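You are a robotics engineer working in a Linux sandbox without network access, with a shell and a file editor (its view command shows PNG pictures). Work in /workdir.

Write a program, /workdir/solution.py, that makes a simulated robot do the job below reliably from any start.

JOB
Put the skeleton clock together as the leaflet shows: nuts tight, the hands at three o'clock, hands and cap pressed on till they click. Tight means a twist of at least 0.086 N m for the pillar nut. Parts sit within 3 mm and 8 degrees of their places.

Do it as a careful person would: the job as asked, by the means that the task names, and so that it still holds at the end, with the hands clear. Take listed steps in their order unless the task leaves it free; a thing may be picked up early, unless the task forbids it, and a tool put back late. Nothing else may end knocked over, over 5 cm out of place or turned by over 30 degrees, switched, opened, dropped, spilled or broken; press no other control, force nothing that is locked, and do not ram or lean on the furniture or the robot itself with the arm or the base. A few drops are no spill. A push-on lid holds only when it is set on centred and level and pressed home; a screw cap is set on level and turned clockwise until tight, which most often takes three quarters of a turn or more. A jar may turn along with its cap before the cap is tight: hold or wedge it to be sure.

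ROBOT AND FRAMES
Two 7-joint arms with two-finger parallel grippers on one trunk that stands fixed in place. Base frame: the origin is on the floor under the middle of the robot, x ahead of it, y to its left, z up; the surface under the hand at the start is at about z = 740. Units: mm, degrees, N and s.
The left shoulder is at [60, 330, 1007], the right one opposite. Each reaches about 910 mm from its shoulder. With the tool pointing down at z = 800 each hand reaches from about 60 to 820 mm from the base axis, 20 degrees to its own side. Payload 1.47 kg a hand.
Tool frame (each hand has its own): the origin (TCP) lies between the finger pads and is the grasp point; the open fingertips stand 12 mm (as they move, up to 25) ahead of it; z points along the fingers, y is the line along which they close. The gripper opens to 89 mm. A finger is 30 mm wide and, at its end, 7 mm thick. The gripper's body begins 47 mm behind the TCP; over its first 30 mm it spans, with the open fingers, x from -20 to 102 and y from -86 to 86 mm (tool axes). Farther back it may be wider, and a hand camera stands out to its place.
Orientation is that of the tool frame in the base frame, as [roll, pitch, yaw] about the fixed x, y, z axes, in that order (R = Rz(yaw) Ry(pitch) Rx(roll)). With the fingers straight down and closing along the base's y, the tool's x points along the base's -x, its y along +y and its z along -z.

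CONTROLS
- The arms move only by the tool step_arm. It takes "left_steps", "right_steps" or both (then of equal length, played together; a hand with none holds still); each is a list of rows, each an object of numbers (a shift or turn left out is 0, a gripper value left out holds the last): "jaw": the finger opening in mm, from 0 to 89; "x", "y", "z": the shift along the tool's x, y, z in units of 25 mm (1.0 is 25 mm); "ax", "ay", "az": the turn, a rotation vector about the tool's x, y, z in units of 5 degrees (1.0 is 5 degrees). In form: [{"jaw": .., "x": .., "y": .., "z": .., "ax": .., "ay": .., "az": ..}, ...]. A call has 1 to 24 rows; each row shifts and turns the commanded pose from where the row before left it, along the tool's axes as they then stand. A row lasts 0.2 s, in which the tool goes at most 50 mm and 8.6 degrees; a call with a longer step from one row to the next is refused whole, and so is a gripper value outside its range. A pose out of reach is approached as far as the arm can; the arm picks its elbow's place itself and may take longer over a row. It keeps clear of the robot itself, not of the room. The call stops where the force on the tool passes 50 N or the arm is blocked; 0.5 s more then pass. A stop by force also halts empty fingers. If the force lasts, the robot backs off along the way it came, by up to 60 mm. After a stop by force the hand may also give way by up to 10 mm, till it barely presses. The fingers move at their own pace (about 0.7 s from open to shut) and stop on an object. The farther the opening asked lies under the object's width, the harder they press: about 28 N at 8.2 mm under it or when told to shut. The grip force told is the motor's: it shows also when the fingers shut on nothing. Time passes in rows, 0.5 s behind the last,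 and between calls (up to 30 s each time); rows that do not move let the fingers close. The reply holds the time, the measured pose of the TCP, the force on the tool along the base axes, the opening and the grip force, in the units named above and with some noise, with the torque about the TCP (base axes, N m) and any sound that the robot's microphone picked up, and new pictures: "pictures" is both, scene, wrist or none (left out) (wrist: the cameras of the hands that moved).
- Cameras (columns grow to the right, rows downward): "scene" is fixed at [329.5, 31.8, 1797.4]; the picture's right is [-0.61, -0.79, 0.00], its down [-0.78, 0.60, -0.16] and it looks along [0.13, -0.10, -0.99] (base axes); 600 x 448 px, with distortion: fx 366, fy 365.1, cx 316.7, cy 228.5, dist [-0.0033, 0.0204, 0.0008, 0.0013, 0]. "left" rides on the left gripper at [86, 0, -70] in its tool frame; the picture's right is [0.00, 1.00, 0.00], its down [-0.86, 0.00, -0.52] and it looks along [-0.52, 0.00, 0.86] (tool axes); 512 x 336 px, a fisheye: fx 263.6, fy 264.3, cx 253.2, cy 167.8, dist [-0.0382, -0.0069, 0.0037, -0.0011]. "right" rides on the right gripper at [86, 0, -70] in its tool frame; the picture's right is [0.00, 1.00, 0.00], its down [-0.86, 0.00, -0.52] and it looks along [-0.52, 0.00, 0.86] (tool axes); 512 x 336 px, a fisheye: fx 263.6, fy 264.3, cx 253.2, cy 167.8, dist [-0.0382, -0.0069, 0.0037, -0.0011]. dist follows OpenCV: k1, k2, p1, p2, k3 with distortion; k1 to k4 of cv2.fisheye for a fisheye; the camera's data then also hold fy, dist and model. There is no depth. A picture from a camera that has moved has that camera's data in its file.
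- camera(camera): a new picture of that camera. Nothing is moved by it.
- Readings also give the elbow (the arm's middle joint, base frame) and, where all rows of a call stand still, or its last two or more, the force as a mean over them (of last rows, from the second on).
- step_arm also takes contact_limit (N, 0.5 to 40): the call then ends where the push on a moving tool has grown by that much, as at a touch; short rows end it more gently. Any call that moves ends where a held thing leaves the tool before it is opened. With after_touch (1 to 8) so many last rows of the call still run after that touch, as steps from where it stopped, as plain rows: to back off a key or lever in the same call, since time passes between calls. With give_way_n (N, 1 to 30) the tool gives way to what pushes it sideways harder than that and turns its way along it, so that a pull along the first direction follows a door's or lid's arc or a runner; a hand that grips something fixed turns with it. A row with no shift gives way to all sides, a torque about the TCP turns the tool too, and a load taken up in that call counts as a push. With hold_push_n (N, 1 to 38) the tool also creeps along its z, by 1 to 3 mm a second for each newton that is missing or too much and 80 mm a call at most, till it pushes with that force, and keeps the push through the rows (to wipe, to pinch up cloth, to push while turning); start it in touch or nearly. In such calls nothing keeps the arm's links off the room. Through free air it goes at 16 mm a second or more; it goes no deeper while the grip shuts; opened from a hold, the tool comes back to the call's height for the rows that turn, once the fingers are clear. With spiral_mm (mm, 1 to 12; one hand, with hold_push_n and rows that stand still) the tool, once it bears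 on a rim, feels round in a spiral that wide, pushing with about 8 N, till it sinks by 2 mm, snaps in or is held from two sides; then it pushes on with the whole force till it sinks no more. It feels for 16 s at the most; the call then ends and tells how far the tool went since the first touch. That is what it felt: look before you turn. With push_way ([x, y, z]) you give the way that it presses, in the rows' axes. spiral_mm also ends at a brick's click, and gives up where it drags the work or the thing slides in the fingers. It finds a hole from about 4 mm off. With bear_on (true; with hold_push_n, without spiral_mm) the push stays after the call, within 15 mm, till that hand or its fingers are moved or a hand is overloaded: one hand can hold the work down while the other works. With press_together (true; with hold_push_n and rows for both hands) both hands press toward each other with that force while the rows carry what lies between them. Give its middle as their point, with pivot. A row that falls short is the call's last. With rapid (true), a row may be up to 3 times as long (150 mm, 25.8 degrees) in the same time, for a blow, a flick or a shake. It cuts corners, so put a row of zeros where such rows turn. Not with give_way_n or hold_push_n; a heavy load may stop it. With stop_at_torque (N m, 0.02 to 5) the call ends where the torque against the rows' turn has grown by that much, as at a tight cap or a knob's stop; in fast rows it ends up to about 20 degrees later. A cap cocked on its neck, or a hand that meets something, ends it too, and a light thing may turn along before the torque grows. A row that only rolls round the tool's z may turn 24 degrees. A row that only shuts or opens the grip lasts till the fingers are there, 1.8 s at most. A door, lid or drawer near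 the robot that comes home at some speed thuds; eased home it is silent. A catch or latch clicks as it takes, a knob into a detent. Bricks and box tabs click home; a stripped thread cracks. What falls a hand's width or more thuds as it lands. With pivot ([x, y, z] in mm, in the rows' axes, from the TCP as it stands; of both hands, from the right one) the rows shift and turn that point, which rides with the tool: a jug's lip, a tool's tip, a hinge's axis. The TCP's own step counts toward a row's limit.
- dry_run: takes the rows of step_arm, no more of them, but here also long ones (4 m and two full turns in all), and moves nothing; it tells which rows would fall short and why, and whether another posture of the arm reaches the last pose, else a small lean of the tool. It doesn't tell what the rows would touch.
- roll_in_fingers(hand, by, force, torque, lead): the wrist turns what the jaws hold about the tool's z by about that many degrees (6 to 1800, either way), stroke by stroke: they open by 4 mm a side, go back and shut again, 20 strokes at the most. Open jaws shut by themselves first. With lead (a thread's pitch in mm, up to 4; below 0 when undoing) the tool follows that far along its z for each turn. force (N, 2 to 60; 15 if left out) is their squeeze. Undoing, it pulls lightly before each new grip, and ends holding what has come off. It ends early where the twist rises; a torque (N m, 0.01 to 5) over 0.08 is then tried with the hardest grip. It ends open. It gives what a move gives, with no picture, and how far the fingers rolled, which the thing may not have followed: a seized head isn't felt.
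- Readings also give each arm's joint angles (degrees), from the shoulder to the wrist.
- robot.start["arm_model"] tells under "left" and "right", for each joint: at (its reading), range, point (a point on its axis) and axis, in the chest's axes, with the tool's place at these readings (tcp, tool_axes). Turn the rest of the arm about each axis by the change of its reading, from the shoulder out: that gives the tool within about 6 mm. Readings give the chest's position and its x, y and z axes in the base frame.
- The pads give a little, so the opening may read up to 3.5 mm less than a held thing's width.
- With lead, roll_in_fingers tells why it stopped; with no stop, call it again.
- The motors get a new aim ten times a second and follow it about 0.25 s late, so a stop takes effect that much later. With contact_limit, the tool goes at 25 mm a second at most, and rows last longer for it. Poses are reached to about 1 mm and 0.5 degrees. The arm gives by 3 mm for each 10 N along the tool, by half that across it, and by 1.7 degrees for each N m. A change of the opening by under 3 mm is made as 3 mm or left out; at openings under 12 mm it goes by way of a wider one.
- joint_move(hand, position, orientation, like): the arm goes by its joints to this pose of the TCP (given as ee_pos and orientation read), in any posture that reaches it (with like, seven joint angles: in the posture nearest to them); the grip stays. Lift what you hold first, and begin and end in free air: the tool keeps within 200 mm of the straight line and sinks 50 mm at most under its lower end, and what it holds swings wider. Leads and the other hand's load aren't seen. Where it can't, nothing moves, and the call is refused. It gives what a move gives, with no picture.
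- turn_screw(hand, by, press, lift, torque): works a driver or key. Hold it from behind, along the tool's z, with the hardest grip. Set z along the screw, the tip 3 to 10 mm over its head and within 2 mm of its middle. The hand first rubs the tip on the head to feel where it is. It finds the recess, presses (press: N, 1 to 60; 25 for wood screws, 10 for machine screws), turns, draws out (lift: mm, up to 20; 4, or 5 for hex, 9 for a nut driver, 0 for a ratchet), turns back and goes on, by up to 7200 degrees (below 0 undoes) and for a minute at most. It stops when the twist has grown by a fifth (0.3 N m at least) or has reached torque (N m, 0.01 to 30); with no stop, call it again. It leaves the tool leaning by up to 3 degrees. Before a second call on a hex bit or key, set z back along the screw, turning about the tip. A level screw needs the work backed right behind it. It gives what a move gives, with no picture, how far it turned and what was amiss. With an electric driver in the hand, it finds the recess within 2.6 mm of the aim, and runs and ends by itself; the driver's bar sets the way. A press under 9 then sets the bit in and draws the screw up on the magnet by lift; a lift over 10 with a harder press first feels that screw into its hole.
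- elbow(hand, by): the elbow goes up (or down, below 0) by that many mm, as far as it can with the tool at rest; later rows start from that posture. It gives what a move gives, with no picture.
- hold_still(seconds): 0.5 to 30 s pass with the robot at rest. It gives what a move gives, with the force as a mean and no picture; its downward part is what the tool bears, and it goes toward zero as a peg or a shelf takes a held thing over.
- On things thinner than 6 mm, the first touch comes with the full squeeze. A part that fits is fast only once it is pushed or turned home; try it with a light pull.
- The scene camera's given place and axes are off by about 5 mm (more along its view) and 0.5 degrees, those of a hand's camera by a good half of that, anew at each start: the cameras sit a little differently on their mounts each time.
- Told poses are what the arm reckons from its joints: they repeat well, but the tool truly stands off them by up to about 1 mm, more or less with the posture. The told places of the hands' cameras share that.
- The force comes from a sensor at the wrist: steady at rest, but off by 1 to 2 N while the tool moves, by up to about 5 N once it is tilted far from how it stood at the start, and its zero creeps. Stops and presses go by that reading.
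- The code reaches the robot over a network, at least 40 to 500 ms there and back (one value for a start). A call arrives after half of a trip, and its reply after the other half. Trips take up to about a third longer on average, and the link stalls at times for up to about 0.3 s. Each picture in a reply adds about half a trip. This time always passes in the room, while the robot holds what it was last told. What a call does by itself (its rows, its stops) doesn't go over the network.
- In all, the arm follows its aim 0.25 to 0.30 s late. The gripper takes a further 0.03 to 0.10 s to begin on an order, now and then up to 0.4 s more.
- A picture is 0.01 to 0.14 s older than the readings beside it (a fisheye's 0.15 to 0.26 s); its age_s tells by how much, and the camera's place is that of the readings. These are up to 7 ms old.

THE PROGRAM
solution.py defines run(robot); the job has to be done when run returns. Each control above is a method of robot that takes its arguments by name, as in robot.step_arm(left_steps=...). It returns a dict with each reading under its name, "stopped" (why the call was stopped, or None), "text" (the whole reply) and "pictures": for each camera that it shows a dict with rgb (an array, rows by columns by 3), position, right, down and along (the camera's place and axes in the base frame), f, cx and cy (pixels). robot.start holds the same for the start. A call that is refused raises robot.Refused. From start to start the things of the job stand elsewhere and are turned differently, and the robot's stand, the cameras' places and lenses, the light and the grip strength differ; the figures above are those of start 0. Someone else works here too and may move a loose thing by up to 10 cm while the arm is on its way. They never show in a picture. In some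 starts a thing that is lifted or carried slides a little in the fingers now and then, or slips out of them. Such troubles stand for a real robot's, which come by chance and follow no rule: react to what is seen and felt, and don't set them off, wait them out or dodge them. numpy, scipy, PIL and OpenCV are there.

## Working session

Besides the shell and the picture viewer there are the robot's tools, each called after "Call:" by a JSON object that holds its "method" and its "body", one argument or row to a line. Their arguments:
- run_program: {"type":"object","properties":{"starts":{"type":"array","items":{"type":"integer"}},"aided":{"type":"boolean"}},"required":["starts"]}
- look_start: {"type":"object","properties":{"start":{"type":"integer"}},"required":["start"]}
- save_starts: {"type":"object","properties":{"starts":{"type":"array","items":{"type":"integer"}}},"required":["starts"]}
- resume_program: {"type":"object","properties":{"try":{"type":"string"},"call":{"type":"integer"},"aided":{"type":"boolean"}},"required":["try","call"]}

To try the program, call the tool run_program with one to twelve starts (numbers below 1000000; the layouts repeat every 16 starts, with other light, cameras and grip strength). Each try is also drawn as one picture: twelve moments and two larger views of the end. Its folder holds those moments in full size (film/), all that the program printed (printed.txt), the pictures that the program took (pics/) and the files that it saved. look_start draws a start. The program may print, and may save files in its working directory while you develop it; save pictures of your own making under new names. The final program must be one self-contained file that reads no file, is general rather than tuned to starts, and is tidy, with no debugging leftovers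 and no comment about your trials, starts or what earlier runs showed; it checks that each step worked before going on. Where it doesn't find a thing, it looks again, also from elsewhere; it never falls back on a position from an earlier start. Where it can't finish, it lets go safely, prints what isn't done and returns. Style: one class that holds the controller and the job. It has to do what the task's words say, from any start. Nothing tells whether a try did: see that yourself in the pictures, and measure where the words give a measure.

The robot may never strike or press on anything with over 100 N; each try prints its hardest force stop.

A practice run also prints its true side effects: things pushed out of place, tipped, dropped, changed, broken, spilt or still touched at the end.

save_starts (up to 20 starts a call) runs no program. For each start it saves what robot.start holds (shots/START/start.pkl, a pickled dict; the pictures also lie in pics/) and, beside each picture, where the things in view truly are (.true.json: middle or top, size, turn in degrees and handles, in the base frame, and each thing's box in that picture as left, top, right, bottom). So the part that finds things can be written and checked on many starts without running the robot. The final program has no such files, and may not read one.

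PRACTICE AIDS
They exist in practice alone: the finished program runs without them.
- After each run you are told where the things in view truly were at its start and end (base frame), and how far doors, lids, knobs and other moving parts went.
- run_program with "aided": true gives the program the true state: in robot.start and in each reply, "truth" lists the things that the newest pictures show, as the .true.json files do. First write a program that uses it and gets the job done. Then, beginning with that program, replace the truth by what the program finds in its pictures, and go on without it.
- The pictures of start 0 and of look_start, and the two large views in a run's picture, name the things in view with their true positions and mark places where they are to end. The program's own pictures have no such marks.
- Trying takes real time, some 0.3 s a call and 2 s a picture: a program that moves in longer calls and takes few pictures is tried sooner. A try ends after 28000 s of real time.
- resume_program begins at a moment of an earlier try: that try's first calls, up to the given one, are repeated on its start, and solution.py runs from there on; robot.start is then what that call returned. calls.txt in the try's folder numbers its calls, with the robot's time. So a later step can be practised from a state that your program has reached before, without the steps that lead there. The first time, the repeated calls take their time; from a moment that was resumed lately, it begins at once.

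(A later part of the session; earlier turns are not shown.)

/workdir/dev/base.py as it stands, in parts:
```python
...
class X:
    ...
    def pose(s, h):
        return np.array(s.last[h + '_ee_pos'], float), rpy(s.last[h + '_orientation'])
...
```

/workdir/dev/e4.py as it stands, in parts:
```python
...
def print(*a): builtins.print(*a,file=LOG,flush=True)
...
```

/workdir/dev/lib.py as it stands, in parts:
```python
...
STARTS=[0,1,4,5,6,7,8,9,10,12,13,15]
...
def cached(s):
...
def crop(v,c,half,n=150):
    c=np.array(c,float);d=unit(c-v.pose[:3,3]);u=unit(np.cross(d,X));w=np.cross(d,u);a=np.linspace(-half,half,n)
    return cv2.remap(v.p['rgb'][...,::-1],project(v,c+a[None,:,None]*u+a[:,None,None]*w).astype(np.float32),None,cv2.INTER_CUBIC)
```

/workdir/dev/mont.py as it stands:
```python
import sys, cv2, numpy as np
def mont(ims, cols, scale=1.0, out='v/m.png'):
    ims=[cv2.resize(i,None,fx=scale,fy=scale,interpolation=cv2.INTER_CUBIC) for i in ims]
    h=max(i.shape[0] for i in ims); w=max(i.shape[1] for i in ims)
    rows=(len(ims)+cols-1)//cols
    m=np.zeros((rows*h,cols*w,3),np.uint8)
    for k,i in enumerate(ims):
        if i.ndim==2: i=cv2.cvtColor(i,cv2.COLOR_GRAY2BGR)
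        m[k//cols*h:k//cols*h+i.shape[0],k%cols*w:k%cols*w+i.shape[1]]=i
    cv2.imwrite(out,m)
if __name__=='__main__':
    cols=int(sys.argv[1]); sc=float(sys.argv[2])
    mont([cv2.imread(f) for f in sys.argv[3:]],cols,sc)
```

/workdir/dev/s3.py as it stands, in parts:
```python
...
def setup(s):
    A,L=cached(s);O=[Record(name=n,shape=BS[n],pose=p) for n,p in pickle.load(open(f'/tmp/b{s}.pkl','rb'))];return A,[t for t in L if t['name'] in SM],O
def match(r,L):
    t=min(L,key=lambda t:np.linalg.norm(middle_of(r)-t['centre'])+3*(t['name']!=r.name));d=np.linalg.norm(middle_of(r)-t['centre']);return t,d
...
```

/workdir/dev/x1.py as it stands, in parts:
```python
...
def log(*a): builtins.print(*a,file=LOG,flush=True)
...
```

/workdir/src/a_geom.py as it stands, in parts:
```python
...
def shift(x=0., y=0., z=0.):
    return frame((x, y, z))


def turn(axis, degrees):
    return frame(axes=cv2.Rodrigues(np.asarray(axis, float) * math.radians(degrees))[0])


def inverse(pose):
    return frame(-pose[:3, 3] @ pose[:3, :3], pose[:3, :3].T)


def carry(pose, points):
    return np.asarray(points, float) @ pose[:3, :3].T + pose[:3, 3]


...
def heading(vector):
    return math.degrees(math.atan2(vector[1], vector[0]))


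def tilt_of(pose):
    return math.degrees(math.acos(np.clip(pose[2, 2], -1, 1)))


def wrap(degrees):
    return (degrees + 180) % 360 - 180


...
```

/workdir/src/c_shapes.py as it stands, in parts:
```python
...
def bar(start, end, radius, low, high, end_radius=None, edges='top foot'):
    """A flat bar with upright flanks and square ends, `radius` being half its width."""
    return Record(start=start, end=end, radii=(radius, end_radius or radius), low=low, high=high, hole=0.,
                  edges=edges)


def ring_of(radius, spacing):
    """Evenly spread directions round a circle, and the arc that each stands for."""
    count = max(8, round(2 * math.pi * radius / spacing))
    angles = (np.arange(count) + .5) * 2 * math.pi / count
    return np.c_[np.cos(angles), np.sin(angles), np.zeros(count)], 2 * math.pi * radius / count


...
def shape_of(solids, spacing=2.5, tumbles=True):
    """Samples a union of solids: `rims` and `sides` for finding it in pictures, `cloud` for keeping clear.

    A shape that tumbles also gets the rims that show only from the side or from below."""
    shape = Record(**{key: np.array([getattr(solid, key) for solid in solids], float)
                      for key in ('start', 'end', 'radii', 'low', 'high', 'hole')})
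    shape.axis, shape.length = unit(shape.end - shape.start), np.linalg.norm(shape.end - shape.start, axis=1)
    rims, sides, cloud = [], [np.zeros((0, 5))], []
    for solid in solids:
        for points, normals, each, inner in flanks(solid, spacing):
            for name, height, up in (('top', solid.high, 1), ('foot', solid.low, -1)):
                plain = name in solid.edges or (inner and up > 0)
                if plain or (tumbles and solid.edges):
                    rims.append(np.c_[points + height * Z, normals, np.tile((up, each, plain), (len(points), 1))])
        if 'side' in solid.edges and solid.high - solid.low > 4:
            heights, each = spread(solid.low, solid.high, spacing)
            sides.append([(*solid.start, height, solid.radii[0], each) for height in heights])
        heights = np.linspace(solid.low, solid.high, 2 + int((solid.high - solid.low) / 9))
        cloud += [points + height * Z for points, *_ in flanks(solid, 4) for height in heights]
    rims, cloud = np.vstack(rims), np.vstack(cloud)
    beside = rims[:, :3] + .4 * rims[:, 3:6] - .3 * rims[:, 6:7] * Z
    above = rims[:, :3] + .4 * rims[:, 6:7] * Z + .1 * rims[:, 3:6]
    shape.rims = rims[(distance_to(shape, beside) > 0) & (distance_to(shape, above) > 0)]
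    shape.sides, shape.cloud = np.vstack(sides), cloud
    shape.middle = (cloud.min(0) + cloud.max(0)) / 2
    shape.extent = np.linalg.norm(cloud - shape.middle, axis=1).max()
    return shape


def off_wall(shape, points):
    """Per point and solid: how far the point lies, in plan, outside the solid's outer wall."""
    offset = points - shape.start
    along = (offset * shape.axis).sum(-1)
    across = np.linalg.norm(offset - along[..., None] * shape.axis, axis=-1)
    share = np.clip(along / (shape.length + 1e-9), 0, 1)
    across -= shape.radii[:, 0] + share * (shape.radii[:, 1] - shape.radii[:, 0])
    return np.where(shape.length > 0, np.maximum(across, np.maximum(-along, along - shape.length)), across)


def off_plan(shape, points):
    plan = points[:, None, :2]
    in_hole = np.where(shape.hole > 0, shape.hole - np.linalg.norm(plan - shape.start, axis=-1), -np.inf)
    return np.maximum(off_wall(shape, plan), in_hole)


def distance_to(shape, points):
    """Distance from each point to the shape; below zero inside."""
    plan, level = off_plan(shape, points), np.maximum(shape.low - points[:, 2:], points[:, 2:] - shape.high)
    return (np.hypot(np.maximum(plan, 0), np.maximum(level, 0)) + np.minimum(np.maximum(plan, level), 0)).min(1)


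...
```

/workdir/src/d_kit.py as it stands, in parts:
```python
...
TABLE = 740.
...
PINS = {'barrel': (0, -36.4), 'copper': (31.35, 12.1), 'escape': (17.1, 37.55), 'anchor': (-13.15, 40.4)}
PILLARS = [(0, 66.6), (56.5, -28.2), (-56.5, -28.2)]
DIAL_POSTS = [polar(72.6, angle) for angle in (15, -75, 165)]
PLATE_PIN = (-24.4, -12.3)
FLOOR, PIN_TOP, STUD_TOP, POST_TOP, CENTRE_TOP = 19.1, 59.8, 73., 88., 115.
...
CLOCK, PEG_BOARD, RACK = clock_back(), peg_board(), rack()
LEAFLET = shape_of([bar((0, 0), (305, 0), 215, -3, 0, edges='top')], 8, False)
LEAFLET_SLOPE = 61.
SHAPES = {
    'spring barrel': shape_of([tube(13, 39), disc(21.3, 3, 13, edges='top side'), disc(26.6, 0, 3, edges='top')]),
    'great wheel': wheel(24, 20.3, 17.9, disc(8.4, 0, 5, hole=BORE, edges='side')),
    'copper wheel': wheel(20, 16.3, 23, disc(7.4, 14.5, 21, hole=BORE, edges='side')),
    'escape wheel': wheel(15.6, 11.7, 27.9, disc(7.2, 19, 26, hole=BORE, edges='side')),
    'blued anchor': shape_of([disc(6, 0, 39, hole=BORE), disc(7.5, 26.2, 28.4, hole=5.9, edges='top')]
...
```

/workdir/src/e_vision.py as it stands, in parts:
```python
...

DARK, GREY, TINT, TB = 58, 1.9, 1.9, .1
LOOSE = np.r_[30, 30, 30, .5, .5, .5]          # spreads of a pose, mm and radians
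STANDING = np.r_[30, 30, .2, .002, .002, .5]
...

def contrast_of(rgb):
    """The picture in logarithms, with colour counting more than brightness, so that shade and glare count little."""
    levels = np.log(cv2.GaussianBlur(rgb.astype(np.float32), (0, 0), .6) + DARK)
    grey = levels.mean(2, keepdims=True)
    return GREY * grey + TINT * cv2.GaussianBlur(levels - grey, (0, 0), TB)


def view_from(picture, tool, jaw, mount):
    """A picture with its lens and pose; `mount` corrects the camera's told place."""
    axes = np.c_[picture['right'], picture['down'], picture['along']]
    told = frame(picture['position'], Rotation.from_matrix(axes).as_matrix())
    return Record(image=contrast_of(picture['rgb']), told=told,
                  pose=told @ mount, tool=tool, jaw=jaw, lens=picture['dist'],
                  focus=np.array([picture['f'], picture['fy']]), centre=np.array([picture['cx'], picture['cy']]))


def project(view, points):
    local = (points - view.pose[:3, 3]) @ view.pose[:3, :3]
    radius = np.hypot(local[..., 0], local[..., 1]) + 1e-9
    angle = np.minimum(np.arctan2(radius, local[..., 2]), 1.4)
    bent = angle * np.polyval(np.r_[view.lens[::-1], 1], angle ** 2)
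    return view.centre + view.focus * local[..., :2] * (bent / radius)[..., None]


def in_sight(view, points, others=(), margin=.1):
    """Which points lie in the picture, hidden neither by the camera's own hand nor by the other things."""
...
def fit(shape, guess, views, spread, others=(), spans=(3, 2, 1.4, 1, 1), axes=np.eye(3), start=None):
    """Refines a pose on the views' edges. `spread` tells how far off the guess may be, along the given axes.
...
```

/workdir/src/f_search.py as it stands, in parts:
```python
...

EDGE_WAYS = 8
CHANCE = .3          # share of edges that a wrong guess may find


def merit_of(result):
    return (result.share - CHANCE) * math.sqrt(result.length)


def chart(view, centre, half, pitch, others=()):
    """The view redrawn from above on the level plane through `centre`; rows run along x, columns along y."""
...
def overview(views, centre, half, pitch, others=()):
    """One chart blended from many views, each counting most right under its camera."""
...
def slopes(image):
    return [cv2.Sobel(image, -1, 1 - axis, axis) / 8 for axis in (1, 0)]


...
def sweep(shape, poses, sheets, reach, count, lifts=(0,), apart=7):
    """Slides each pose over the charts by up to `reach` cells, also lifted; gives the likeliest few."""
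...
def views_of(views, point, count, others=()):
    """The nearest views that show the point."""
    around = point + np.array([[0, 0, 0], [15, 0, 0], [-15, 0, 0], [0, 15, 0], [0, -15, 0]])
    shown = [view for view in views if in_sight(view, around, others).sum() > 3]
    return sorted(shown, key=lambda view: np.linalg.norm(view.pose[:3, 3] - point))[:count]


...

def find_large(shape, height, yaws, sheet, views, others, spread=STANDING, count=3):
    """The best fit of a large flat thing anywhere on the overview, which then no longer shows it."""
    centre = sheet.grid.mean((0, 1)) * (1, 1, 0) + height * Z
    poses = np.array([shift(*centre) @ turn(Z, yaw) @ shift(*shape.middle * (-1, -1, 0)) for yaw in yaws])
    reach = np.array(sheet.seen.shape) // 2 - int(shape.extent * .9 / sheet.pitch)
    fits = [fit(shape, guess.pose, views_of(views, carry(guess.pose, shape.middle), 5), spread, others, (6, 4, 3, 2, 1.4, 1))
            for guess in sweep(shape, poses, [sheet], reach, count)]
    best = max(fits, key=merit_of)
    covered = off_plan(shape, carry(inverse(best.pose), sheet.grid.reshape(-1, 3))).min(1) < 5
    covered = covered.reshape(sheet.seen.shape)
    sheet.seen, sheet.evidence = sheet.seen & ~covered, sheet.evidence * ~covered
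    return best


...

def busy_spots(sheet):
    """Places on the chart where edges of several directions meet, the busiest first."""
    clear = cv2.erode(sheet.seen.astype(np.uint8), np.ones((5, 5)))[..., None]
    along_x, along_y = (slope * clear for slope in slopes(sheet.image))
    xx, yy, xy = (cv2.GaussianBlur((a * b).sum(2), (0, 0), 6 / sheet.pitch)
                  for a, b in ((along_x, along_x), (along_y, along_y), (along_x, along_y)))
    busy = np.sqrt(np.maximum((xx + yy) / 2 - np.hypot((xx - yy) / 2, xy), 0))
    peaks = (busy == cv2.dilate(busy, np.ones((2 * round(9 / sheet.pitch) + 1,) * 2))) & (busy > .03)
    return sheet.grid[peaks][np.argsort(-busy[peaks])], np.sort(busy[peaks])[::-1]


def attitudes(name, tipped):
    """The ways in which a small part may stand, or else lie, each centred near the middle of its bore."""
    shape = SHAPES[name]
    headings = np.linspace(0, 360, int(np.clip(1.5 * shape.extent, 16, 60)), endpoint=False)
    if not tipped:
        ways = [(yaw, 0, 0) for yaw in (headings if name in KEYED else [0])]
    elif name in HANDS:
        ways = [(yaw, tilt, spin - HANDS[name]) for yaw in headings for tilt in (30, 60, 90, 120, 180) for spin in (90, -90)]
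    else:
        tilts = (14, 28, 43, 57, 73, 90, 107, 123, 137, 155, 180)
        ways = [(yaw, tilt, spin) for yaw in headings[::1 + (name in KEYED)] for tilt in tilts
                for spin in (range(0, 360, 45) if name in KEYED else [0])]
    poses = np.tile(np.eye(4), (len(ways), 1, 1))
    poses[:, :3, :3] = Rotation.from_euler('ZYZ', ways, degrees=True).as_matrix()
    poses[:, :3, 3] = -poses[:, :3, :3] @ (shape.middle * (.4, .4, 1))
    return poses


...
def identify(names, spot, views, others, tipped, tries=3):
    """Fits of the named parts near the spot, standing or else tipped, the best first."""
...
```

View /tmp/ov.png

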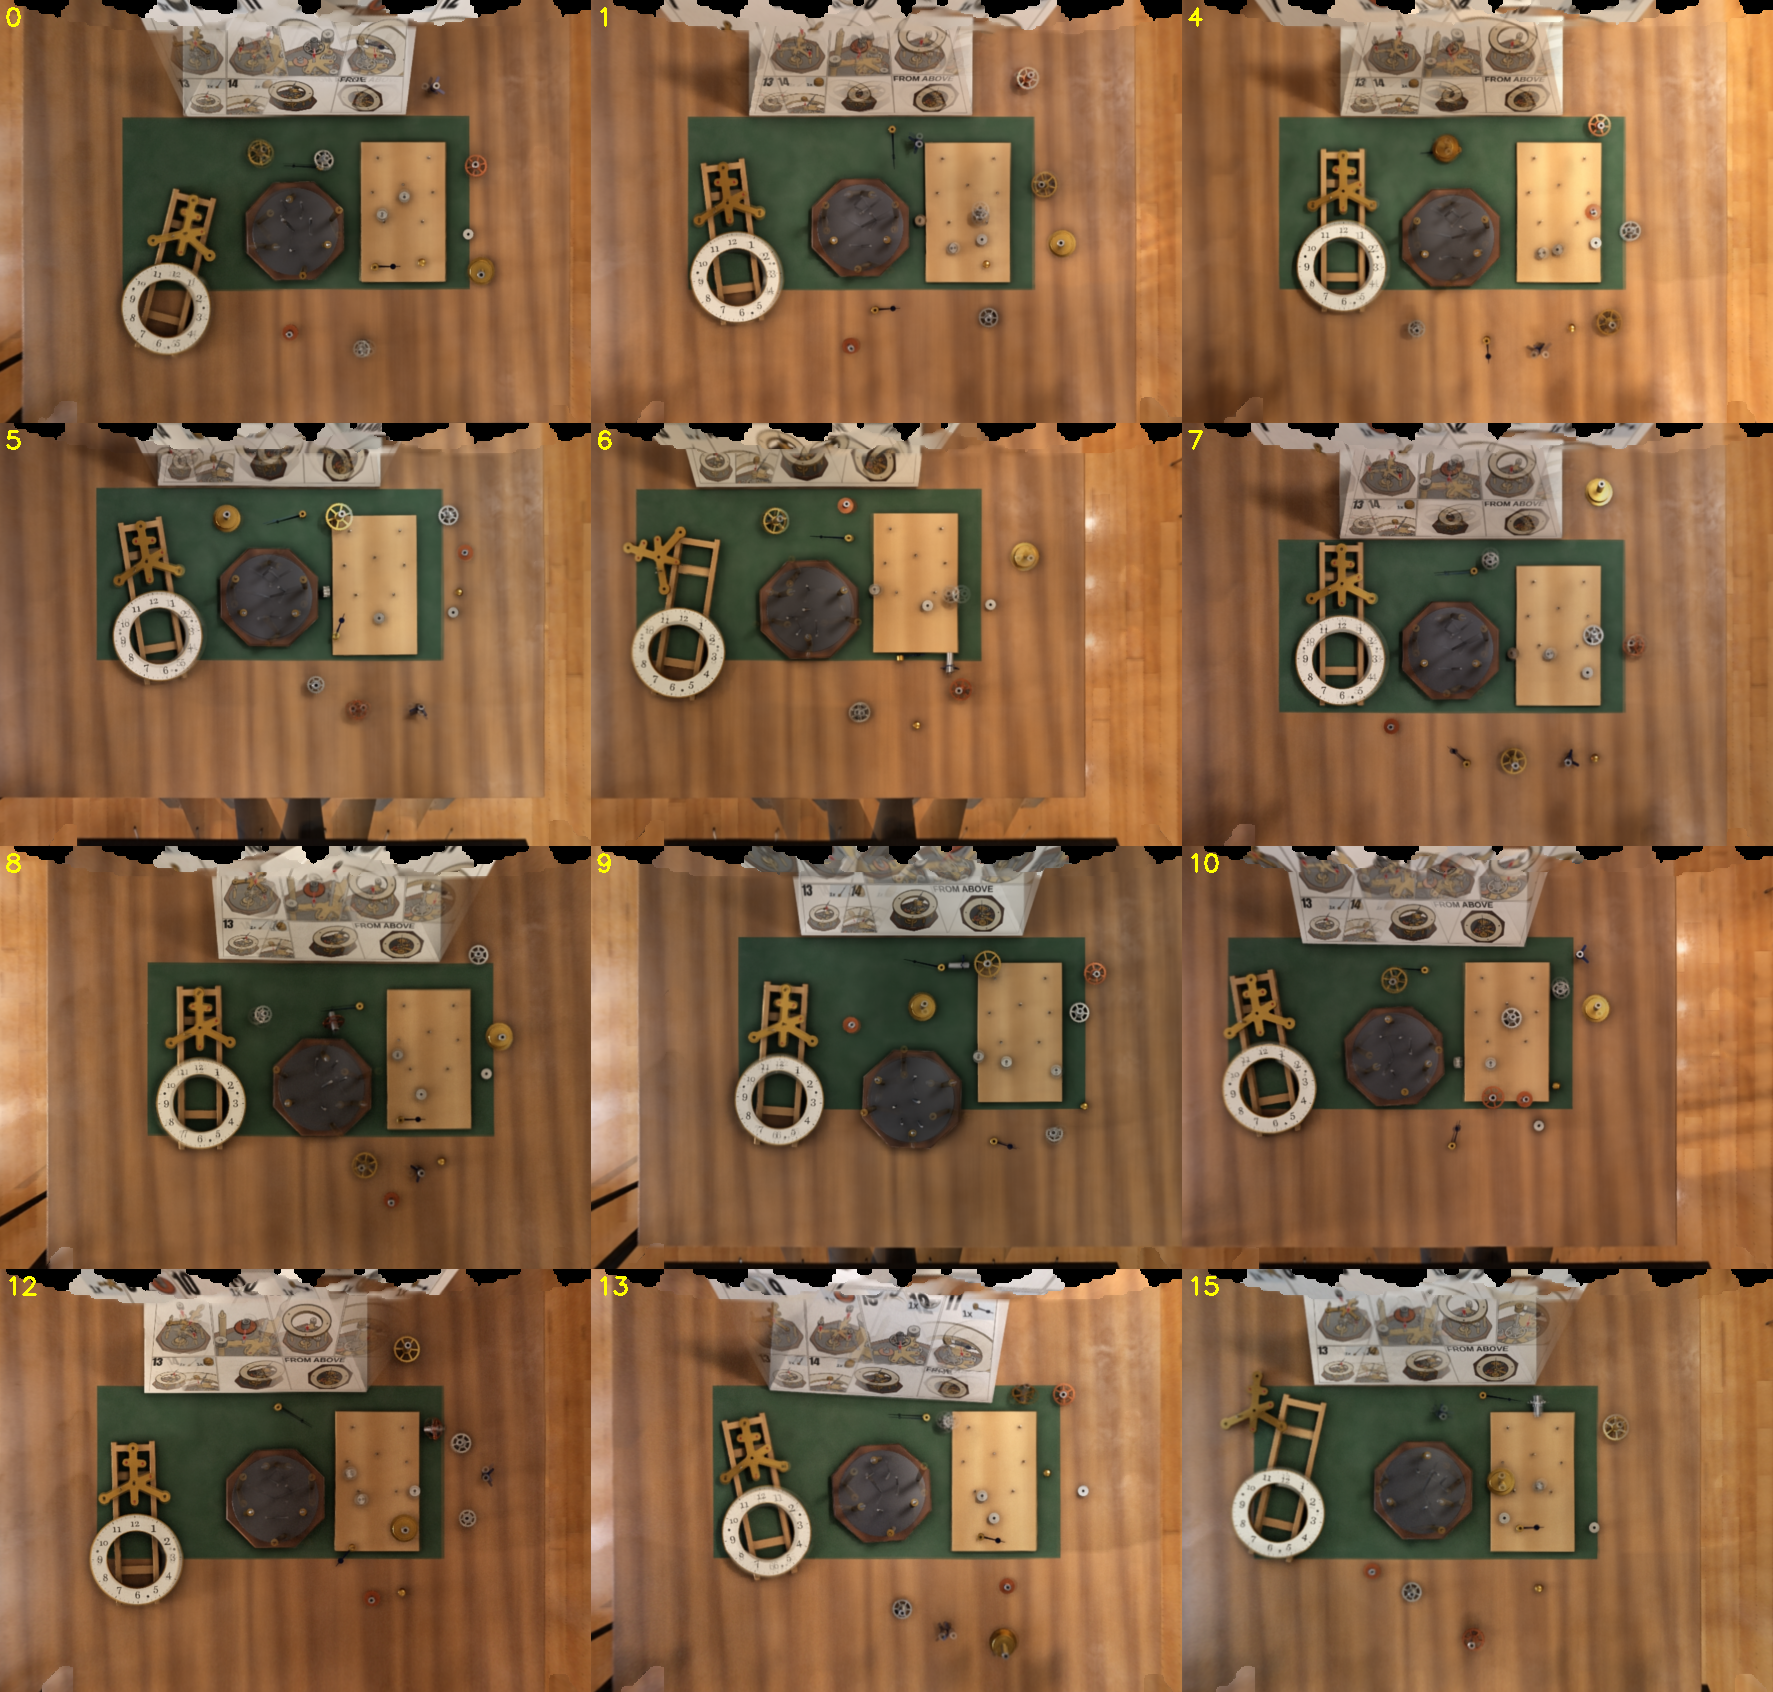

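```bash
cd /workdir && export OMP_NUM_THREADS=1 OPENBLAS_NUM_THREADS=1 && cat > dev/d1.py <<'E'
from s3 import *
ims=[]
for s in (0,6,9,12):
    A,L,O=setup(s);V=[v for v in A if v.tag=='survey'];d=[o for o in O if o.name=='enamel dial'][0]
    v=views_of(V,d.pose[:3,3],1)[0];v.image=v.p['rgb'].astype(np.float32)
    ims.append(chart(v,d.pose[:3,3]+8.2*Z,(90,90),.4).image[::-1,::-1,::-1].astype(np.uint8))
    print(s,[(o.name,o.pose[:3,3].round(0)) for o in O])
mont(ims,4,out='/tmp/d.png')
E
cd dev && python d1.py
```

```text
0 [('enamel dial', array([438., 245., 752.])), ('clock back', array([582.,   2., 740.])), ('board', array([ 619., -204.,  741.])), ('front plate', array([577., 210., 754.])), ('rack', array([505., 229., 740.])), ('leaflet', array([804.,   1., 740.]))]
6 [('enamel dial', array([585., 393., 751.])), ('clock back', array([667., 147., 740.])), ('board', array([718., -55., 741.])), ('front plate', array([766., 431., 749.])), ('rack', array([652., 381., 740.])), ('leaflet', array([904.,  39., 740.]))]
9 [('enamel dial', array([539., 204., 753.])), ('clock back', array([541., -48., 740.])), ('board', array([ 667., -254.,  741.])), ('front plate', array([682., 195., 753.])), ('rack', array([606., 200., 741.])), ('leaflet', array([854., -49., 740.]))]
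12 [('enamel dial', array([471., 302., 752.])), ('clock back', array([586.,  39., 740.])), ('board', array([ 619., -155.,  740.])), ('front plate', array([615., 307., 752.])), ('rack', array([539., 305., 740.])), ('leaflet', array([789.,  77., 741.]))]
```

View /tmp/d.png

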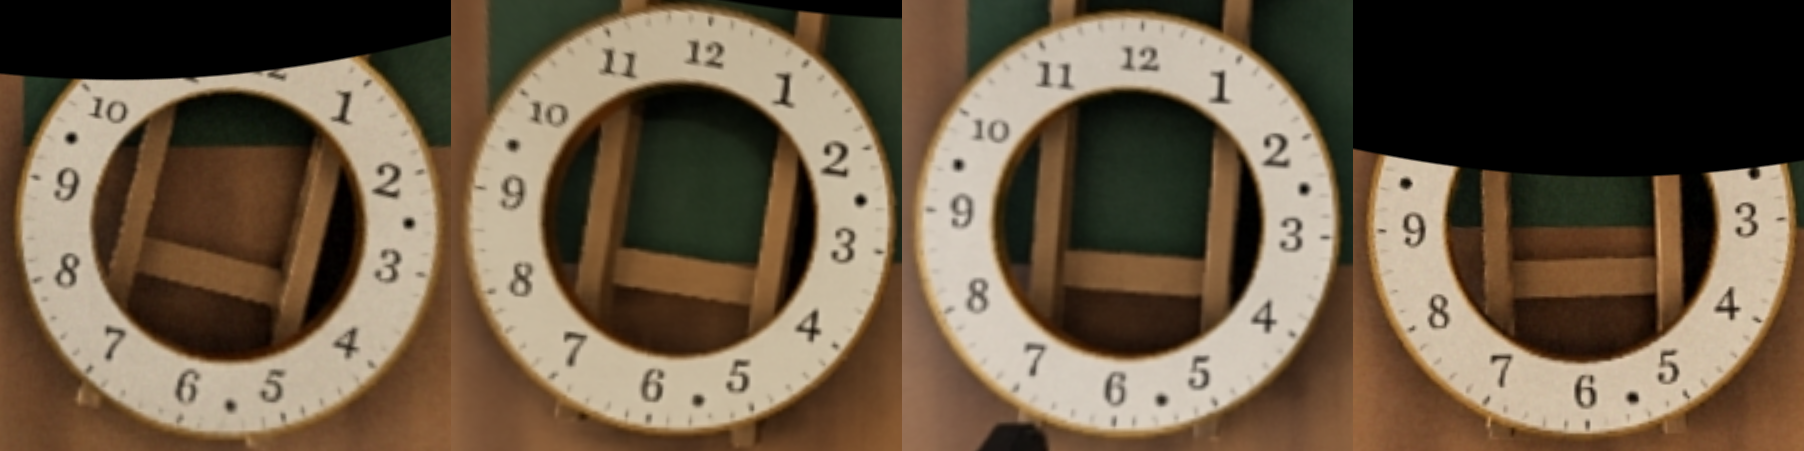

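```bash
cd /workdir && export OMP_NUM_THREADS=1 OPENBLAS_NUM_THREADS=1 && python - <<'E'
import re
p='src/e_vision.py';s=open(p).read()
s=s.replace("DARK, GREY, TINT, TB = 58, 1.9, 1.9, .1\n","LOG_GAIN, LOG_FLOOR = 1.9, 58.\n")
a=s.index("def contrast_of");b=s.index("def view_from")
s=s[:a]+'''def contrast_of(rgb):
    """The picture in logarithms, so that an edge counts the same in shade and in glare."""
    return LOG_GAIN * np.log(cv2.GaussianBlur(rgb.astype(np.float32), (0, 0), .6) + LOG_FLOOR)


'''+s[b:]
open(p,'w').write(s)

p='src/c_shapes.py';s=open(p).read()
s=s.replace("    shape.sides, shape.cloud = np.vstack(sides), cloud\n","    shape.solids, shape.sides, shape.cloud = solids, np.vstack(sides), cloud\n")
s=s.replace("def off_wall(",'''def joined(shape, other, at):
    """One shape out of two, the other one standing at the given place."""
    moved = [Record(**{**vars(solid), 'start': np.add(solid.start, at[:2]), 'end': np.add(solid.end, at[:2]),
                       'low': solid.low + at[2], 'high': solid.high + at[2]}) for solid in other.solids]
    return shape_of(shape.solids + moved, 4, False)


def off_wall(''')
open(p,'w').write(s)

p='src/d_kit.py';s=open(p).read()
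s=s.replace("LEAFLET = shape_of([bar((0, 0), (305, 0), 215, -3, 0, edges='top')], 8, False)","LEAFLET = shape_of([bar((0, 0), (305, 0), 215, -40, 0, edges='top')], 8, False)")
s+='''LARGE = ('enamel dial', 'front plate')
SMALL = [name for name in SHAPES if name not in LARGE]


def step_of(name, at, height, pin_top, proud=0.):
    """A step of the leaflet: the part's seat, how far its pin stands above it, how far it stays above it unforced."""
    return Record(name=name, seat=shift(*at, height), entry=pin_top - height, proud=proud)


STEPS = [step_of('spring barrel', PINS['barrel'], FLOOR, PIN_TOP),
         step_of('great wheel', (0, 0), FLOOR, CENTRE_TOP),
         step_of('copper wheel', PINS['copper'], FLOOR, PIN_TOP),
         step_of('escape wheel', PINS['escape'], FLOOR, PIN_TOP),
         step_of('blued anchor', PINS['anchor'], FLOOR, PIN_TOP),
         step_of('front plate', (0, 0), 60, CENTRE_TOP),
         *(step_of('pillar nut', at, 64, STUD_TOP, 4.5) for at in PILLARS),
         step_of('small wheel', PLATE_PIN, 64, 77),
         step_of('hour wheel', (0, 0), 64, CENTRE_TOP),
         step_of('enamel dial', (0, 0), 80, POST_TOP),
         step_of('hour hand', (0, 0), 89.5, CENTRE_TOP, 1.5),
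         step_of('minute hand', (0, 0), 99, CENTRE_TOP, 1.5),
         step_of('centre cap', (0, 0), 108, CENTRE_TOP, 1.)]
'''
open(p,'w').write(s)

p='src/f_search.py';s=open(p).read()
a=s.index("def find_large");b=s.index("def busy_spots")
s=s[:a]+'''def thing_of(name, shape, pose):
    return Record(name=name, shape=shape, pose=pose, share=1., length=0.)


def find_large(name, shape, height, yaws, sheet, views, others, spread=STANDING, count=4):
    """The best fit of a large flat thing anywhere on the overview, which then no longer shows it."""
    centre = sheet.grid.mean((0, 1)) * (1, 1, 0) + height * Z
    poses = np.array([shift(*centre) @ turn(Z, yaw) @ shift(*shape.middle * (-1, -1, 0)) for yaw in yaws])
    reach = np.array(sheet.seen.shape) // 2 - int(shape.extent * .9 / sheet.pitch)
    fits = [fit(shape, guess.pose, views_of(views, carry(guess.pose, shape.middle), 5), spread, others, WIDE_SPANS)
            for guess in sweep(shape, poses, [sheet], reach, count)]
    best = max(fits, key=merit_of)
    best.name, best.shape = name, shape
    covered = off_plan(shape, carry(inverse(best.pose), sheet.grid.reshape(-1, 3))).min(1) < 5
    covered = covered.reshape(sheet.seen.shape)
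    sheet.seen, sheet.evidence = sheet.seen & ~covered, sheet.evidence * ~covered
    return best


def turned_clock(clock, views, others):
    """The clock's pose, out of the eight that its outline allows."""
    views = views_of(views, clock.pose[:3, 3], 5)
    return max((fit(clock.shape, clock.pose @ turn(Z, yaw), views, STANDING, others, (4, 3, 2, 1.4))
                for yaw in range(0, 360, 45)), key=merit_of).pose


def turned_dial(pose, views):
    """The dial's pose, turned to where its three holes show as dark dots."""
    yaws = np.arange(0, 360, .5)
    dots = np.array([carry(pose @ turn(Z, yaw), [(*at, 8.2) for at in DIAL_POSTS]) for yaw in yaws]).reshape(-1, 3)
    samples = dots[:, None] + np.vstack([np.zeros(3), 4.5 * ring_of(4.5, 3)[0]]) @ pose[:3, :3].T
    depths, counts = np.zeros(len(dots)), np.zeros(len(dots))
    for view in views:
        levels = cv2.remap(view.image, project(view, samples).astype(np.float32), None, cv2.INTER_LINEAR).mean(2)
        seen = in_sight(view, dots)
        depths, counts = depths + seen * (levels[:, 1:].min(1) - levels[:, 0]), counts + seen
    return pose @ turn(Z, yaws[(depths / (counts + .01)).reshape(-1, 3).sum(1).argmax()])


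def find_leaflet(sheet, views):
    """The leaflet, from the near edge of the largest stretch of white paper."""
    colours = np.exp(sheet.image / LOG_GAIN) - LOG_FLOOR
    pale = sheet.seen & (colours.min(2) > .68 * colours.max(2)) & (colours.min(2) > 70)
    pale = cv2.morphologyEx(pale.astype(np.uint8), cv2.MORPH_CLOSE, np.ones((5, 5)))
    _, labels, sizes, _ = cv2.connectedComponentsWithStats(cv2.morphologyEx(pale, cv2.MORPH_OPEN, np.ones((5, 5))))
    if len(sizes) < 2 or sizes[1:, 4].max() * sheet.pitch ** 2 < 8000:
        return None
    paper = labels == 1 + sizes[1:, 4].argmax()
    columns = np.flatnonzero(paper.any(0))
    edge = sheet.grid[paper.argmax(0)[columns], columns]
    edge = edge[np.abs(edge[:, 0] - np.median(edge[:, 0])) < 18]
    slope, offset = np.polyfit(edge[:, 1], edge[:, 0], 1)
    y = (edge[0, 1] + edge[-1, 1]) / 2
    guess = shift(offset + slope * y - 8, y, TABLE) @ turn(Z, -math.degrees(slope)) @ turn(Y, -LEAFLET_SLOPE)
    views, spread = views_of(views, guess[:3, 3], 8), np.r_[8, 15, .2, .002, .002, .03]
    best = max((fit(LEAFLET, guess @ shift(y=aside), views, spread, (), WIDE_SPANS) for aside in range(-140, 141, 10)),
               key=merit_of)
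    best.name, best.shape = 'leaflet', LEAFLET
    return best


'''+s[b:]
s=s.replace("EDGE_WAYS = 8\n","EDGE_WAYS = 8\nWIDE_SPANS = (6, 4, 3, 2, 1.4, 1)\n")
open(p,'w').write(s)
E
cat > dev/d2.py <<'E'
from lib import *
C=np.array([620.,0,754]);H=(440,600)
for s in STARTS:
    A,L=cached(s);V=[v for v in A if v.tag=='survey'];T={t['name']:t for t in L};out=[];t0=time.time()
    for v in V: v.pose=v.told
    sh=overview(V,C,H,3.5);O=[]
    for name,shape,z,yaws,sp,n in(('enamel dial',SHAPES['enamel dial'],752,[0],LOOSE,1),('clock back',CLOCK,740,range(0,45,5),STANDING,2),('board',PEG_BOARD,740,range(0,360,4),STANDING,4),('front plate',SHAPES['front plate'],752,range(0,360,6),LOOSE,3),('rack',RACK,740,range(0,360,4),STANDING,5)):
        r=find_large(name,shape,z,yaws,sh,V,O,sp,n)
        if name=='clock back': r.pose=turned_clock(r,V,O)
        if name=='enamel dial': r.pose=turned_dial(r.pose,views_of(V,r.pose[:3,3],5))
        O.append(r)
        e=(carry(r.pose,shape.middle)-T[name]['centre']).round(0) if name in T else r.pose[:3,3].round(0)
        out.append(f"{name[:5]} {e} y{wrap(heading(r.pose[:,0])-(T[name]['yaw'] if name in T else 0)):.0f} {r.share:.2f}")
    t1=time.time();r=find_leaflet(sh,V);out.append(f'leaf {r.pose[:2,3]-O[2].pose[:2,3]} {heading(r.pose[:,0]):.1f} {r.share:.2f} {t1-t0:.0f}s {time.time()-t1:.0f}s')
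    print(s,' | '.join(out))
E
cd dev && python d2.py
```

```text
0 ename [-1. -1. -3.] y-0 0.45 | clock [-2.  1.  0.] y0 0.33 | board [ 616. -205.  740.] y0 0.70 | front [-0. -1. -1.] y0 0.47 | rack [505. 227. 740.] y-14 0.40 | leaf [184.64 349.9 ] 1.2 0.43 6s 2s
1 ename [-1.  5. -3.] y-0 0.41 | clock [ 3. -0. -1.] y0 0.26 | board [ 623. -156.  739.] y0 0.71 | front [-1.  3. -0.] y0 0.56 | rack [562. 296. 740.] y7 0.54 | leaf [181.71 128.45] 0.1 0.41 5s 2s
4 ename [-1. -0. -7.] y1 0.41 | clock [-0. -1. -2.] y1 0.26 | board [ 615. -154.  740.] y0 0.58 | front [ 0. -2. -4.] y0 0.50 | rack [584. 255. 739.] y0 0.50 | leaf [186.57 208.4 ] 0.5 0.46 5s 2s
5 ename [ 3. -3. -0.] y0 0.56 | clock [ 4. -1.  1.] y0 0.27 | board [ 718. -151.  741.] y1 0.70 | front [ 2. -4.  0.] y0 0.62 | rack [686. 267. 740.] y9 0.61 | leaf [191.44 201.39] 0.1 0.76 6s 1s
6 ename [ 3.  6. -5.] y-0 0.69 | clock [ 3.  3. -2.] y0 0.29 | board [720. -54. 740.] y0 0.34 | front [ 3.  4. -2.] y0 0.69 | rack [655. 382. 739.] y-9 0.62 | leaf [187.58 207.14] -0.1 0.72 5s 1s
7 ename [-1.  4. -1.] y0 0.55 | clock [-1.  3. -1.] y0 0.30 | board [ 615. -150.  740.] y-0 0.72 | front [-1.  4. -1.] y0 0.60 | rack [639. 261. 740.] y0 0.70 | leaf [186.36 207.59] 0.3 0.53 5s 2s
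8 ename [1. 1. 0.] y-0 0.66 | clock [1. 1. 2.] y-0 0.28 | board [ 618. -253.  741.] y0 0.51 | front [-0.  1.  1.] y-0 0.59 | rack [600. 182. 740.] y1 0.63 | leaf [187.11 110.5 ] -1.5 0.42 6s 2s
9 ename [ 3.  1. -1.] y0 0.49 | clock [2. 5. 0.] y-0 0.32 | board [ 668. -250.  740.] y-0 0.66 | front [3. 2. 1.] y0 0.50 | rack [610. 200. 740.] y-4 0.48 | leaf [187.89 207.16] 0.2 0.54 5s 2s
10 ename [-2.  4. -6.] y-0 0.65 | clock [-1.  1. -3.] y-0 0.26 | board [670. -57. 739.] y0 0.40 | front [-2.  3. -4.] y-0 0.70 | rack [625. 401. 740.] y9 0.62 | leaf [163.82 250.37] -0.7 0.42 5s 2s
12 ename [5. 2. 4.] y-0 0.50 | clock [-0.  0.  2.] y0 0.32 | board [ 616. -155.  741.] y-0 0.68 | front [3. 1. 6.] y-0 0.56 | rack [542. 306. 741.] y2 0.49 | leaf [172.69 227.86] -0.1 0.53 4s 1s
13 ename [ 2.  3. -0.] y-0 0.50 | clock [1. 0. 1.] y1 0.27 | board [ 619. -205.  742.] y-0 0.54 | front [1. 3. 1.] y0 0.55 | rack [591. 242. 741.] y12 0.55 | leaf [162.64 213.97] -3.6 0.47 5s 2s
15 ename [-0.  2. -6.] y0 0.55 | clock [ 2.  1. -1.] y0 0.27 | board [ 617. -105.  740.] y0 0.35 | front [-1.  2. -5.] y0 0.53 | rack [624. 360. 739.] y-12 0.42 | leaf [188.4  202.92] 0.4 0.50 6s 2s
```

```bash
cd /workdir && export OMP_NUM_THREADS=1 OPENBLAS_NUM_THREADS=1 && python - <<'E'
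p='src/f_search.py';s=open(p).read()
a=s.index("def find_leaflet");b=s.index("def busy_spots")
s=s[:a]+'''def paleness(image):
    colours = np.exp(image / LOG_GAIN) - LOG_FLOOR
    return colours.min(-1) / (colours.max(-1) + 25)


def find_leaflet(views):
    """The leaflet, as the sloping band that is palest against what lies before and beside it."""
    pitch, half = 5, 43
    ys, best = np.arange(-600, 601, pitch), (-np.inf,)
    across = np.r_[-np.ones(8) / 16, np.ones(2 * half + 1) / (2 * half + 1), -np.ones(8) / 16]
    for x in range(600, 1050, pitch):
        face = shift(x, 0, TABLE) @ turn(Y, -LEAFLET_SLOPE)
        points = carry(face, [(up, y, 0) for up in (3, 8, 30, 60, 90) for y in ys])
        points = np.vstack([[(x - 5, y, TABLE) for y in ys], points])
        total, count = 0., 1e-3
        for view in views_of(views, np.array([x, 0, TABLE]), 0) + [v for v in views if abs(v.pose[0, 3] - x + 130) < 200]:
            seen = in_sight(view, points)
            image = cv2.remap(view.image, project(view, points[None]).astype(np.float32), None, cv2.INTER_LINEAR)
            total, count = total + seen * np.where(seen, paleness(image[0]), 0), count + seen
        if np.ndim(total):
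            before, *bands = np.reshape(total / count, (-1, len(ys)))
            scores = (np.convolve(np.mean(bands, 0), across, 'same')
                      + np.convolve(np.mean(bands[:2], 0) - before, np.maximum(across, 0), 'same'))
            best = max(best, (scores.max(), x, ys[scores.argmax()]))
    leaflet = thing_of('leaflet', LEAFLET, shift(*best[1:], TABLE) @ turn(Y, -LEAFLET_SLOPE))
    leaflet.share = best[0]
    return leaflet


'''+s[b:]
s=s.replace("views_of(views, np.array([x, 0, TABLE]), 0) + [v for v in views if abs(v.pose[0, 3] - x + 130) < 200]","(view for view in views if 0 < x - view.pose[0, 3] + 60 < 330)")
open(p,'w').write(s)
E
cat > dev/d3.py <<'E'
from s3 import *
for s in STARTS:
    A,L,O=setup(s);V=[v for v in A if v.tag=='survey'];t0=time.time()
    r=find_leaflet(V);print(s,r.pose[:2,3]-O[2].pose[:2,3],round(r.share,2),round(time.time()-t0,1))
E
cd dev && python d3.py
```

```text
0 [186.12 204.5 ] 0.54 1.5
1 [187.21 204.81] 0.42 1.5
4 [187.67 198.96] 0.34 1.5
5 [197.64 195.61] 0.41 1.4
6 [187.24 204.86] 0.44 1.4
7 [188.72 203.13] 0.43 1.4
8 [188.73 183.26] 0.52 1.4
9 [187.84 203.51] 0.66 1.5
10 [167.22 170.39] 0.43 1.6
12 [171.31 230.18] 0.44 1.6
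13 [162.52 199.34] 0.26 1.6
15 [188.41 204.05] 0.58 1.5
```

```bash
cd /workdir && export OMP_NUM_THREADS=1 OPENBLAS_NUM_THREADS=1 && python - <<'E'
p='src/f_search.py';s=open(p).read()
a=s.index("def find_leaflet");b=s.index("def attitudes")
s=s[:a]+'''def find_leaflet(views):
    """The leaflet, as the sloping band that is palest against what lies before and beside it."""
    ys, slope, best = np.arange(-600, 601, 5), turn(Y, -LEAFLET_SLOPE), (-np.inf,)
    across = np.r_[-np.ones(8) / 16, np.ones(87) / 87, -np.ones(8) / 16]
    for x in range(600, 1050, 5):
        points = np.vstack([[(x - 5, y, TABLE) for y in ys],
                            carry(shift(x, 0, TABLE) @ slope, [(up, y, 0) for up in (3, 8, 30, 60, 90) for y in ys])])
        total, count = np.zeros(len(points)), 1e-3
        for view in views:
            if -60 < x - view.pose[0, 3] < 270:
                seen = in_sight(view, points)
                image = cv2.remap(view.image, project(view, points[None]).astype(np.float32), None, cv2.INTER_LINEAR)
                total, count = total + np.where(seen, paleness(image[0]), 0), count + seen
        before, *bands = np.reshape(total / count, (-1, len(ys)))
        scores = (np.convolve(np.mean(bands, 0), across, 'same')
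                  + np.convolve(np.mean(bands[:2], 0) - before, np.maximum(across, 0), 'same'))
        best = max(best, (scores.max(), x, ys[scores.argmax()]))
    guess = shift(*best[1:], TABLE) @ slope
    result = fit(LEAFLET, guess, views_of(views, guess[:3, 3], 8), np.r_[5, 6, .2, .002, .002, .04], (), WIDE_SPANS)
    return thing_of('leaflet', LEAFLET, result.pose)


def busy_spots(views, centre, half, things):
    """Places on the level through `centre` where edges of several directions meet, the busiest first."""
    sheet = overview(views, centre, half, 2, things)
    clear = cv2.erode(sheet.seen.astype(np.uint8), np.ones((5, 5)))[..., None]
    along_x, along_y = (slope * clear for slope in slopes(sheet.image))
    xx, yy, xy = (cv2.GaussianBlur((a * b).sum(2), (0, 0), 3)
                  for a, b in ((along_x, along_x), (along_y, along_y), (along_x, along_y)))
    busy = np.sqrt(np.maximum((xx + yy) / 2 - np.hypot((xx - yy) / 2, xy), 0))
    peaks = (busy == cv2.dilate(busy, np.ones((9, 9)))) & (busy > .05)
    return list(sheet.grid[peaks][np.argsort(-busy[peaks])])


'''+s[b:]
s=s.replace("""    else:
        tilts = (14, 28, 43, 57, 73, 90, 107, 123, 137, 155, 180)
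""","""    else:
        tilts = (30, 90, 180) if name == 'centre cap' else (14, 28, 43, 57, 73, 90, 107, 123, 137, 155, 180)
""")
s+='''

def clash(one, other):
    """Whether two things would take up the same room."""
    return any((distance_to(b.shape, carry(inverse(b.pose) @ a.pose, a.shape.cloud)) < 1.5).mean() > .2
               for a, b in ((one, other), (other, one)))


def covers(thing, spot, margin):
    return np.linalg.norm(carry(thing.pose, thing.shape.cloud)[:, :2] - spot[:2], axis=1).min() < margin


def search(names, spots, views, others, barred=()):
    """Those of the named parts that are found at the spots; `barred` holds finds that proved false."""
    wanted, found, fits = list(names), [], []
    for tipped, least, count in ((False, SURE, 80), (True, FAINT, 10)):
        for spot in spots[:count]:
            fits += identify(sorted(set(wanted)), spot, views, others + found, tipped)
        for result in sorted(fits, key=merit_of, reverse=True):
            rivals = found + [false for false in barred if false.name == result.name]
            if result.share > least and result.name in wanted and not any(clash(result, rival) for rival in rivals):
                found.append(result)
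                wanted.remove(result.name)
        spots = [spot for spot in spots if wanted and not any(covers(part, spot, 9) for part in found)]
    return found
'''
s=s.replace("CHANCE = .3          # share of edges that a wrong guess may find","CHANCE, FAINT, SURE = .3, .36, .56          # shares of a thing's edges that are found")
open(p,'w').write(s)
E
cat > dev/d4.py <<'E'
from s3 import *
for s in [int(a) for a in sys.argv[1:]]:
    A,L,O=setup(s);V=[v for v in A if v.tag=='survey'];t0=time.time()
    O=O[:5]+[find_leaflet(V)]
    S=[p for p in busy_spots(V,np.array([620.,0,750]),(400,540),O) if p[0]>260]
    R=search(SMALL+['pillar nut']*2,S,V,O);good=[];bad=[]
    pickle.dump([(o.name,o.pose) for o in O+R],open(f'/tmp/w{s}.pkl','wb'))
    for r in R:
        t,d=match(r,L);txt=f"{r.name[:4]}{r.name.split()[1][0]} {r.share:.2f}/{merit_of(r):.0f}"
        if t['name']==r.name and d<4:
            t['ok']=1
            if t['tilt'] or tilt_of(r.pose)>3 or r.share<.58: good.append(txt+f" t{tilt_of(r.pose):.0f}/{t['tilt']}")
        else: bad.append(txt+f"@{t['name'] if d<35 else '-'} d{d:.0f} t{tilt_of(r.pose):.0f}")
    rest=[p for p in S if not any(covers(r,p,9) for r in R if tilt_of(r.pose)<3 and r.share>SURE)]
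    rk=[(t['name'][:4],int(np.argmax([np.linalg.norm((p-t['centre'])[:2])<16 for p in rest]+[1]))) for t in L if t['tilt']]
    print(s,f'{time.time()-t0:.0f}s',len(S),len(rest),rk,good,'BAD',bad,'MISS',[(t['name'],t['tilt']) for t in L if 'ok' not in t],flush=True)
E
cd dev && (python d4.py 0 1 4 5 6 7 > /tmp/o1 & python d4.py 8 9 10 12 13 15 > /tmp/o2; wait; cat /tmp/o1 /tmp/o2)
```

```text
0 30s 39 27 [('hour', 0)] ['hourw 0.72/13 t27/27', 'greaw 0.55/9 t0/0'] BAD ['minuh 0.69/8@- d518 t37'] MISS [('minute hand', 0)]
1 23s 52 40 [('pill', 0)] ['pilln 0.77/10 t27/27', 'coppw 0.55/8 t0/0', 'centc 0.59/4 t178/0'] BAD [] MISS []
4 33s 49 38 [('spri', 15)] ['centc 0.56/4 t0/0', 'greaw 0.52/8 t0/0'] BAD ['minuh 0.57/8@- d164 t68'] MISS [('spring barrel', 13), ('minute hand', 0)]
5 25s 77 60 [('pill', 0)] ['sprib 0.56/9 t0/0', 'pilln 0.65/7 t88/90'] BAD [] MISS []
6 42s 84 69 [('blue', 5), ('hour', 69)] ['sprib 0.58/10 t0/0', 'coppw 0.54/7 t0/0'] BAD ['bluea 0.56/7@blued anchor d4 t74', 'hourh 0.46/4@blued anchor d31 t86'] MISS [('blued anchor', 73), ('hour hand', 90)]
7 16s 46 33 [('pill', 4)] ['pilln 0.66/7 t138/44', 'centc 0.56/4 t170/0'] BAD [] MISS []
8 22s 47 28 [('copp', 2)] ['coppw 0.43/4 t62/56'] BAD [] MISS []
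9 28s 48 33 [('blue', 33)] ['bluea 0.47/5 t92/90'] BAD [] MISS []
10 22s 65 52 [('pill', 3), ('cent', 0)] ['sprib 0.57/10 t0/0', 'pilln 0.61/6 t90/90', 'centc 0.52/4 t175/90'] BAD [] MISS []
12 21s 42 25 [('copp', 5)] ['coppw 0.49/6 t57/56'] BAD [] MISS []
13 23s 48 31 [('grea', 31)] ['greaw 0.49/7 t43/44'] BAD [] MISS []
15 32s 48 32 [('esca', 1)] ['centc 0.57/4 t0/0', 'greaw 0.55/9 t0/0', 'coppw 0.55/7 t0/0', 'escaw 0.49/6 t89/86'] BAD ['pilln 0.79/10@pillar nut d4 t174'] MISS [('pillar nut', 0)]
```

```bash
cd /workdir && export OMP_NUM_THREADS=1 OPENBLAS_NUM_THREADS=1 && cat > dev/d5.py <<'E'
from s3 import *
ims=[]
for s in (6,5):
    A,L,O=setup(s);V=[v for v in A if v.tag=='survey'];O=O[:5]+[find_leaflet(V)]
    S=[p for p in busy_spots(V,np.array([620.,0,750]),(400,540),O) if p[0]>260]
    sh=overview(V,np.array([620.,0,750]),(400,540),1.2,O);im=((np.exp(sh.image/1.9)-58).clip(0,255)*sh.seen[...,None])[::-1,::-1,::-1].astype(np.uint8).copy()
    for k,p in enumerate(S):
        i,j=((sh.grid[-1,-1]-p)[:2]/sh.pitch).round().astype(int);cv2.circle(im,(j,i),2,(0,255,255));cv2.putText(im,str(k),(j+5,i-5),0,.35,(255,255,255))
    ims.append(im)
mont(ims,2,out='/tmp/d.png')
ims=[]
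for s,n in((6,'hour hand'),(10,'centre cap'),(0,'minute hand')):
    A,L,O=setup(s);t=[t for t in L if t['name']==n][0]
    W=[v for v in A if v.tag=='close '+n]+views_of([v for v in A if v.tag=='survey'],np.array(t['centre']),3)
    ims+=[crop(v,t['centre'],14 if 'cap' in n else 45,280) for v in W[:6]]
A,L,O=setup(15);print([t for t in L if 'nut' in t['name']])
for s in (1,7):
    A,L,O=setup(s);t=[t for t in L if t['name']=='centre cap'][0]
    ims+=[crop(v,t['centre'],14,280) for v in views_of(A,np.array(t['centre']),3)]
mont(ims,6,out='/tmp/e.png')
E
cd dev && python d5.py
```

```text
[{'name': 'pillar nut', 'centre': [548.0, -50.0, 753.0], 'size': [20.0, 20.0, 11.0], 'yaw': 90.0, 'tilt': 0, 'foot_top_z': [748.0, 759.0]}, {'name': 'pillar nut', 'centre': [610.0, -118.0, 753.0], 'size': [20.0, 20.0, 11.0], 'yaw': -45.0, 'tilt': 0, 'foot_top_z': [748.0, 759.0]}, {'name': 'pillar nut', 'centre': [531.0, -222.0, 746.0], 'size': [20.0, 20.0, 11.0], 'yaw': -67.0, 'tilt': 0, 'foot_top_z': [740.0, 751.0]}, {'name': 'minute hand', 'centre': [777.0, -44.0, 744.0], 'size': [13.0, 81.0, 9.0], 'yaw': 171.0, 'tilt': 0, 'foot_top_z': [740.0, 749.0]}]
```

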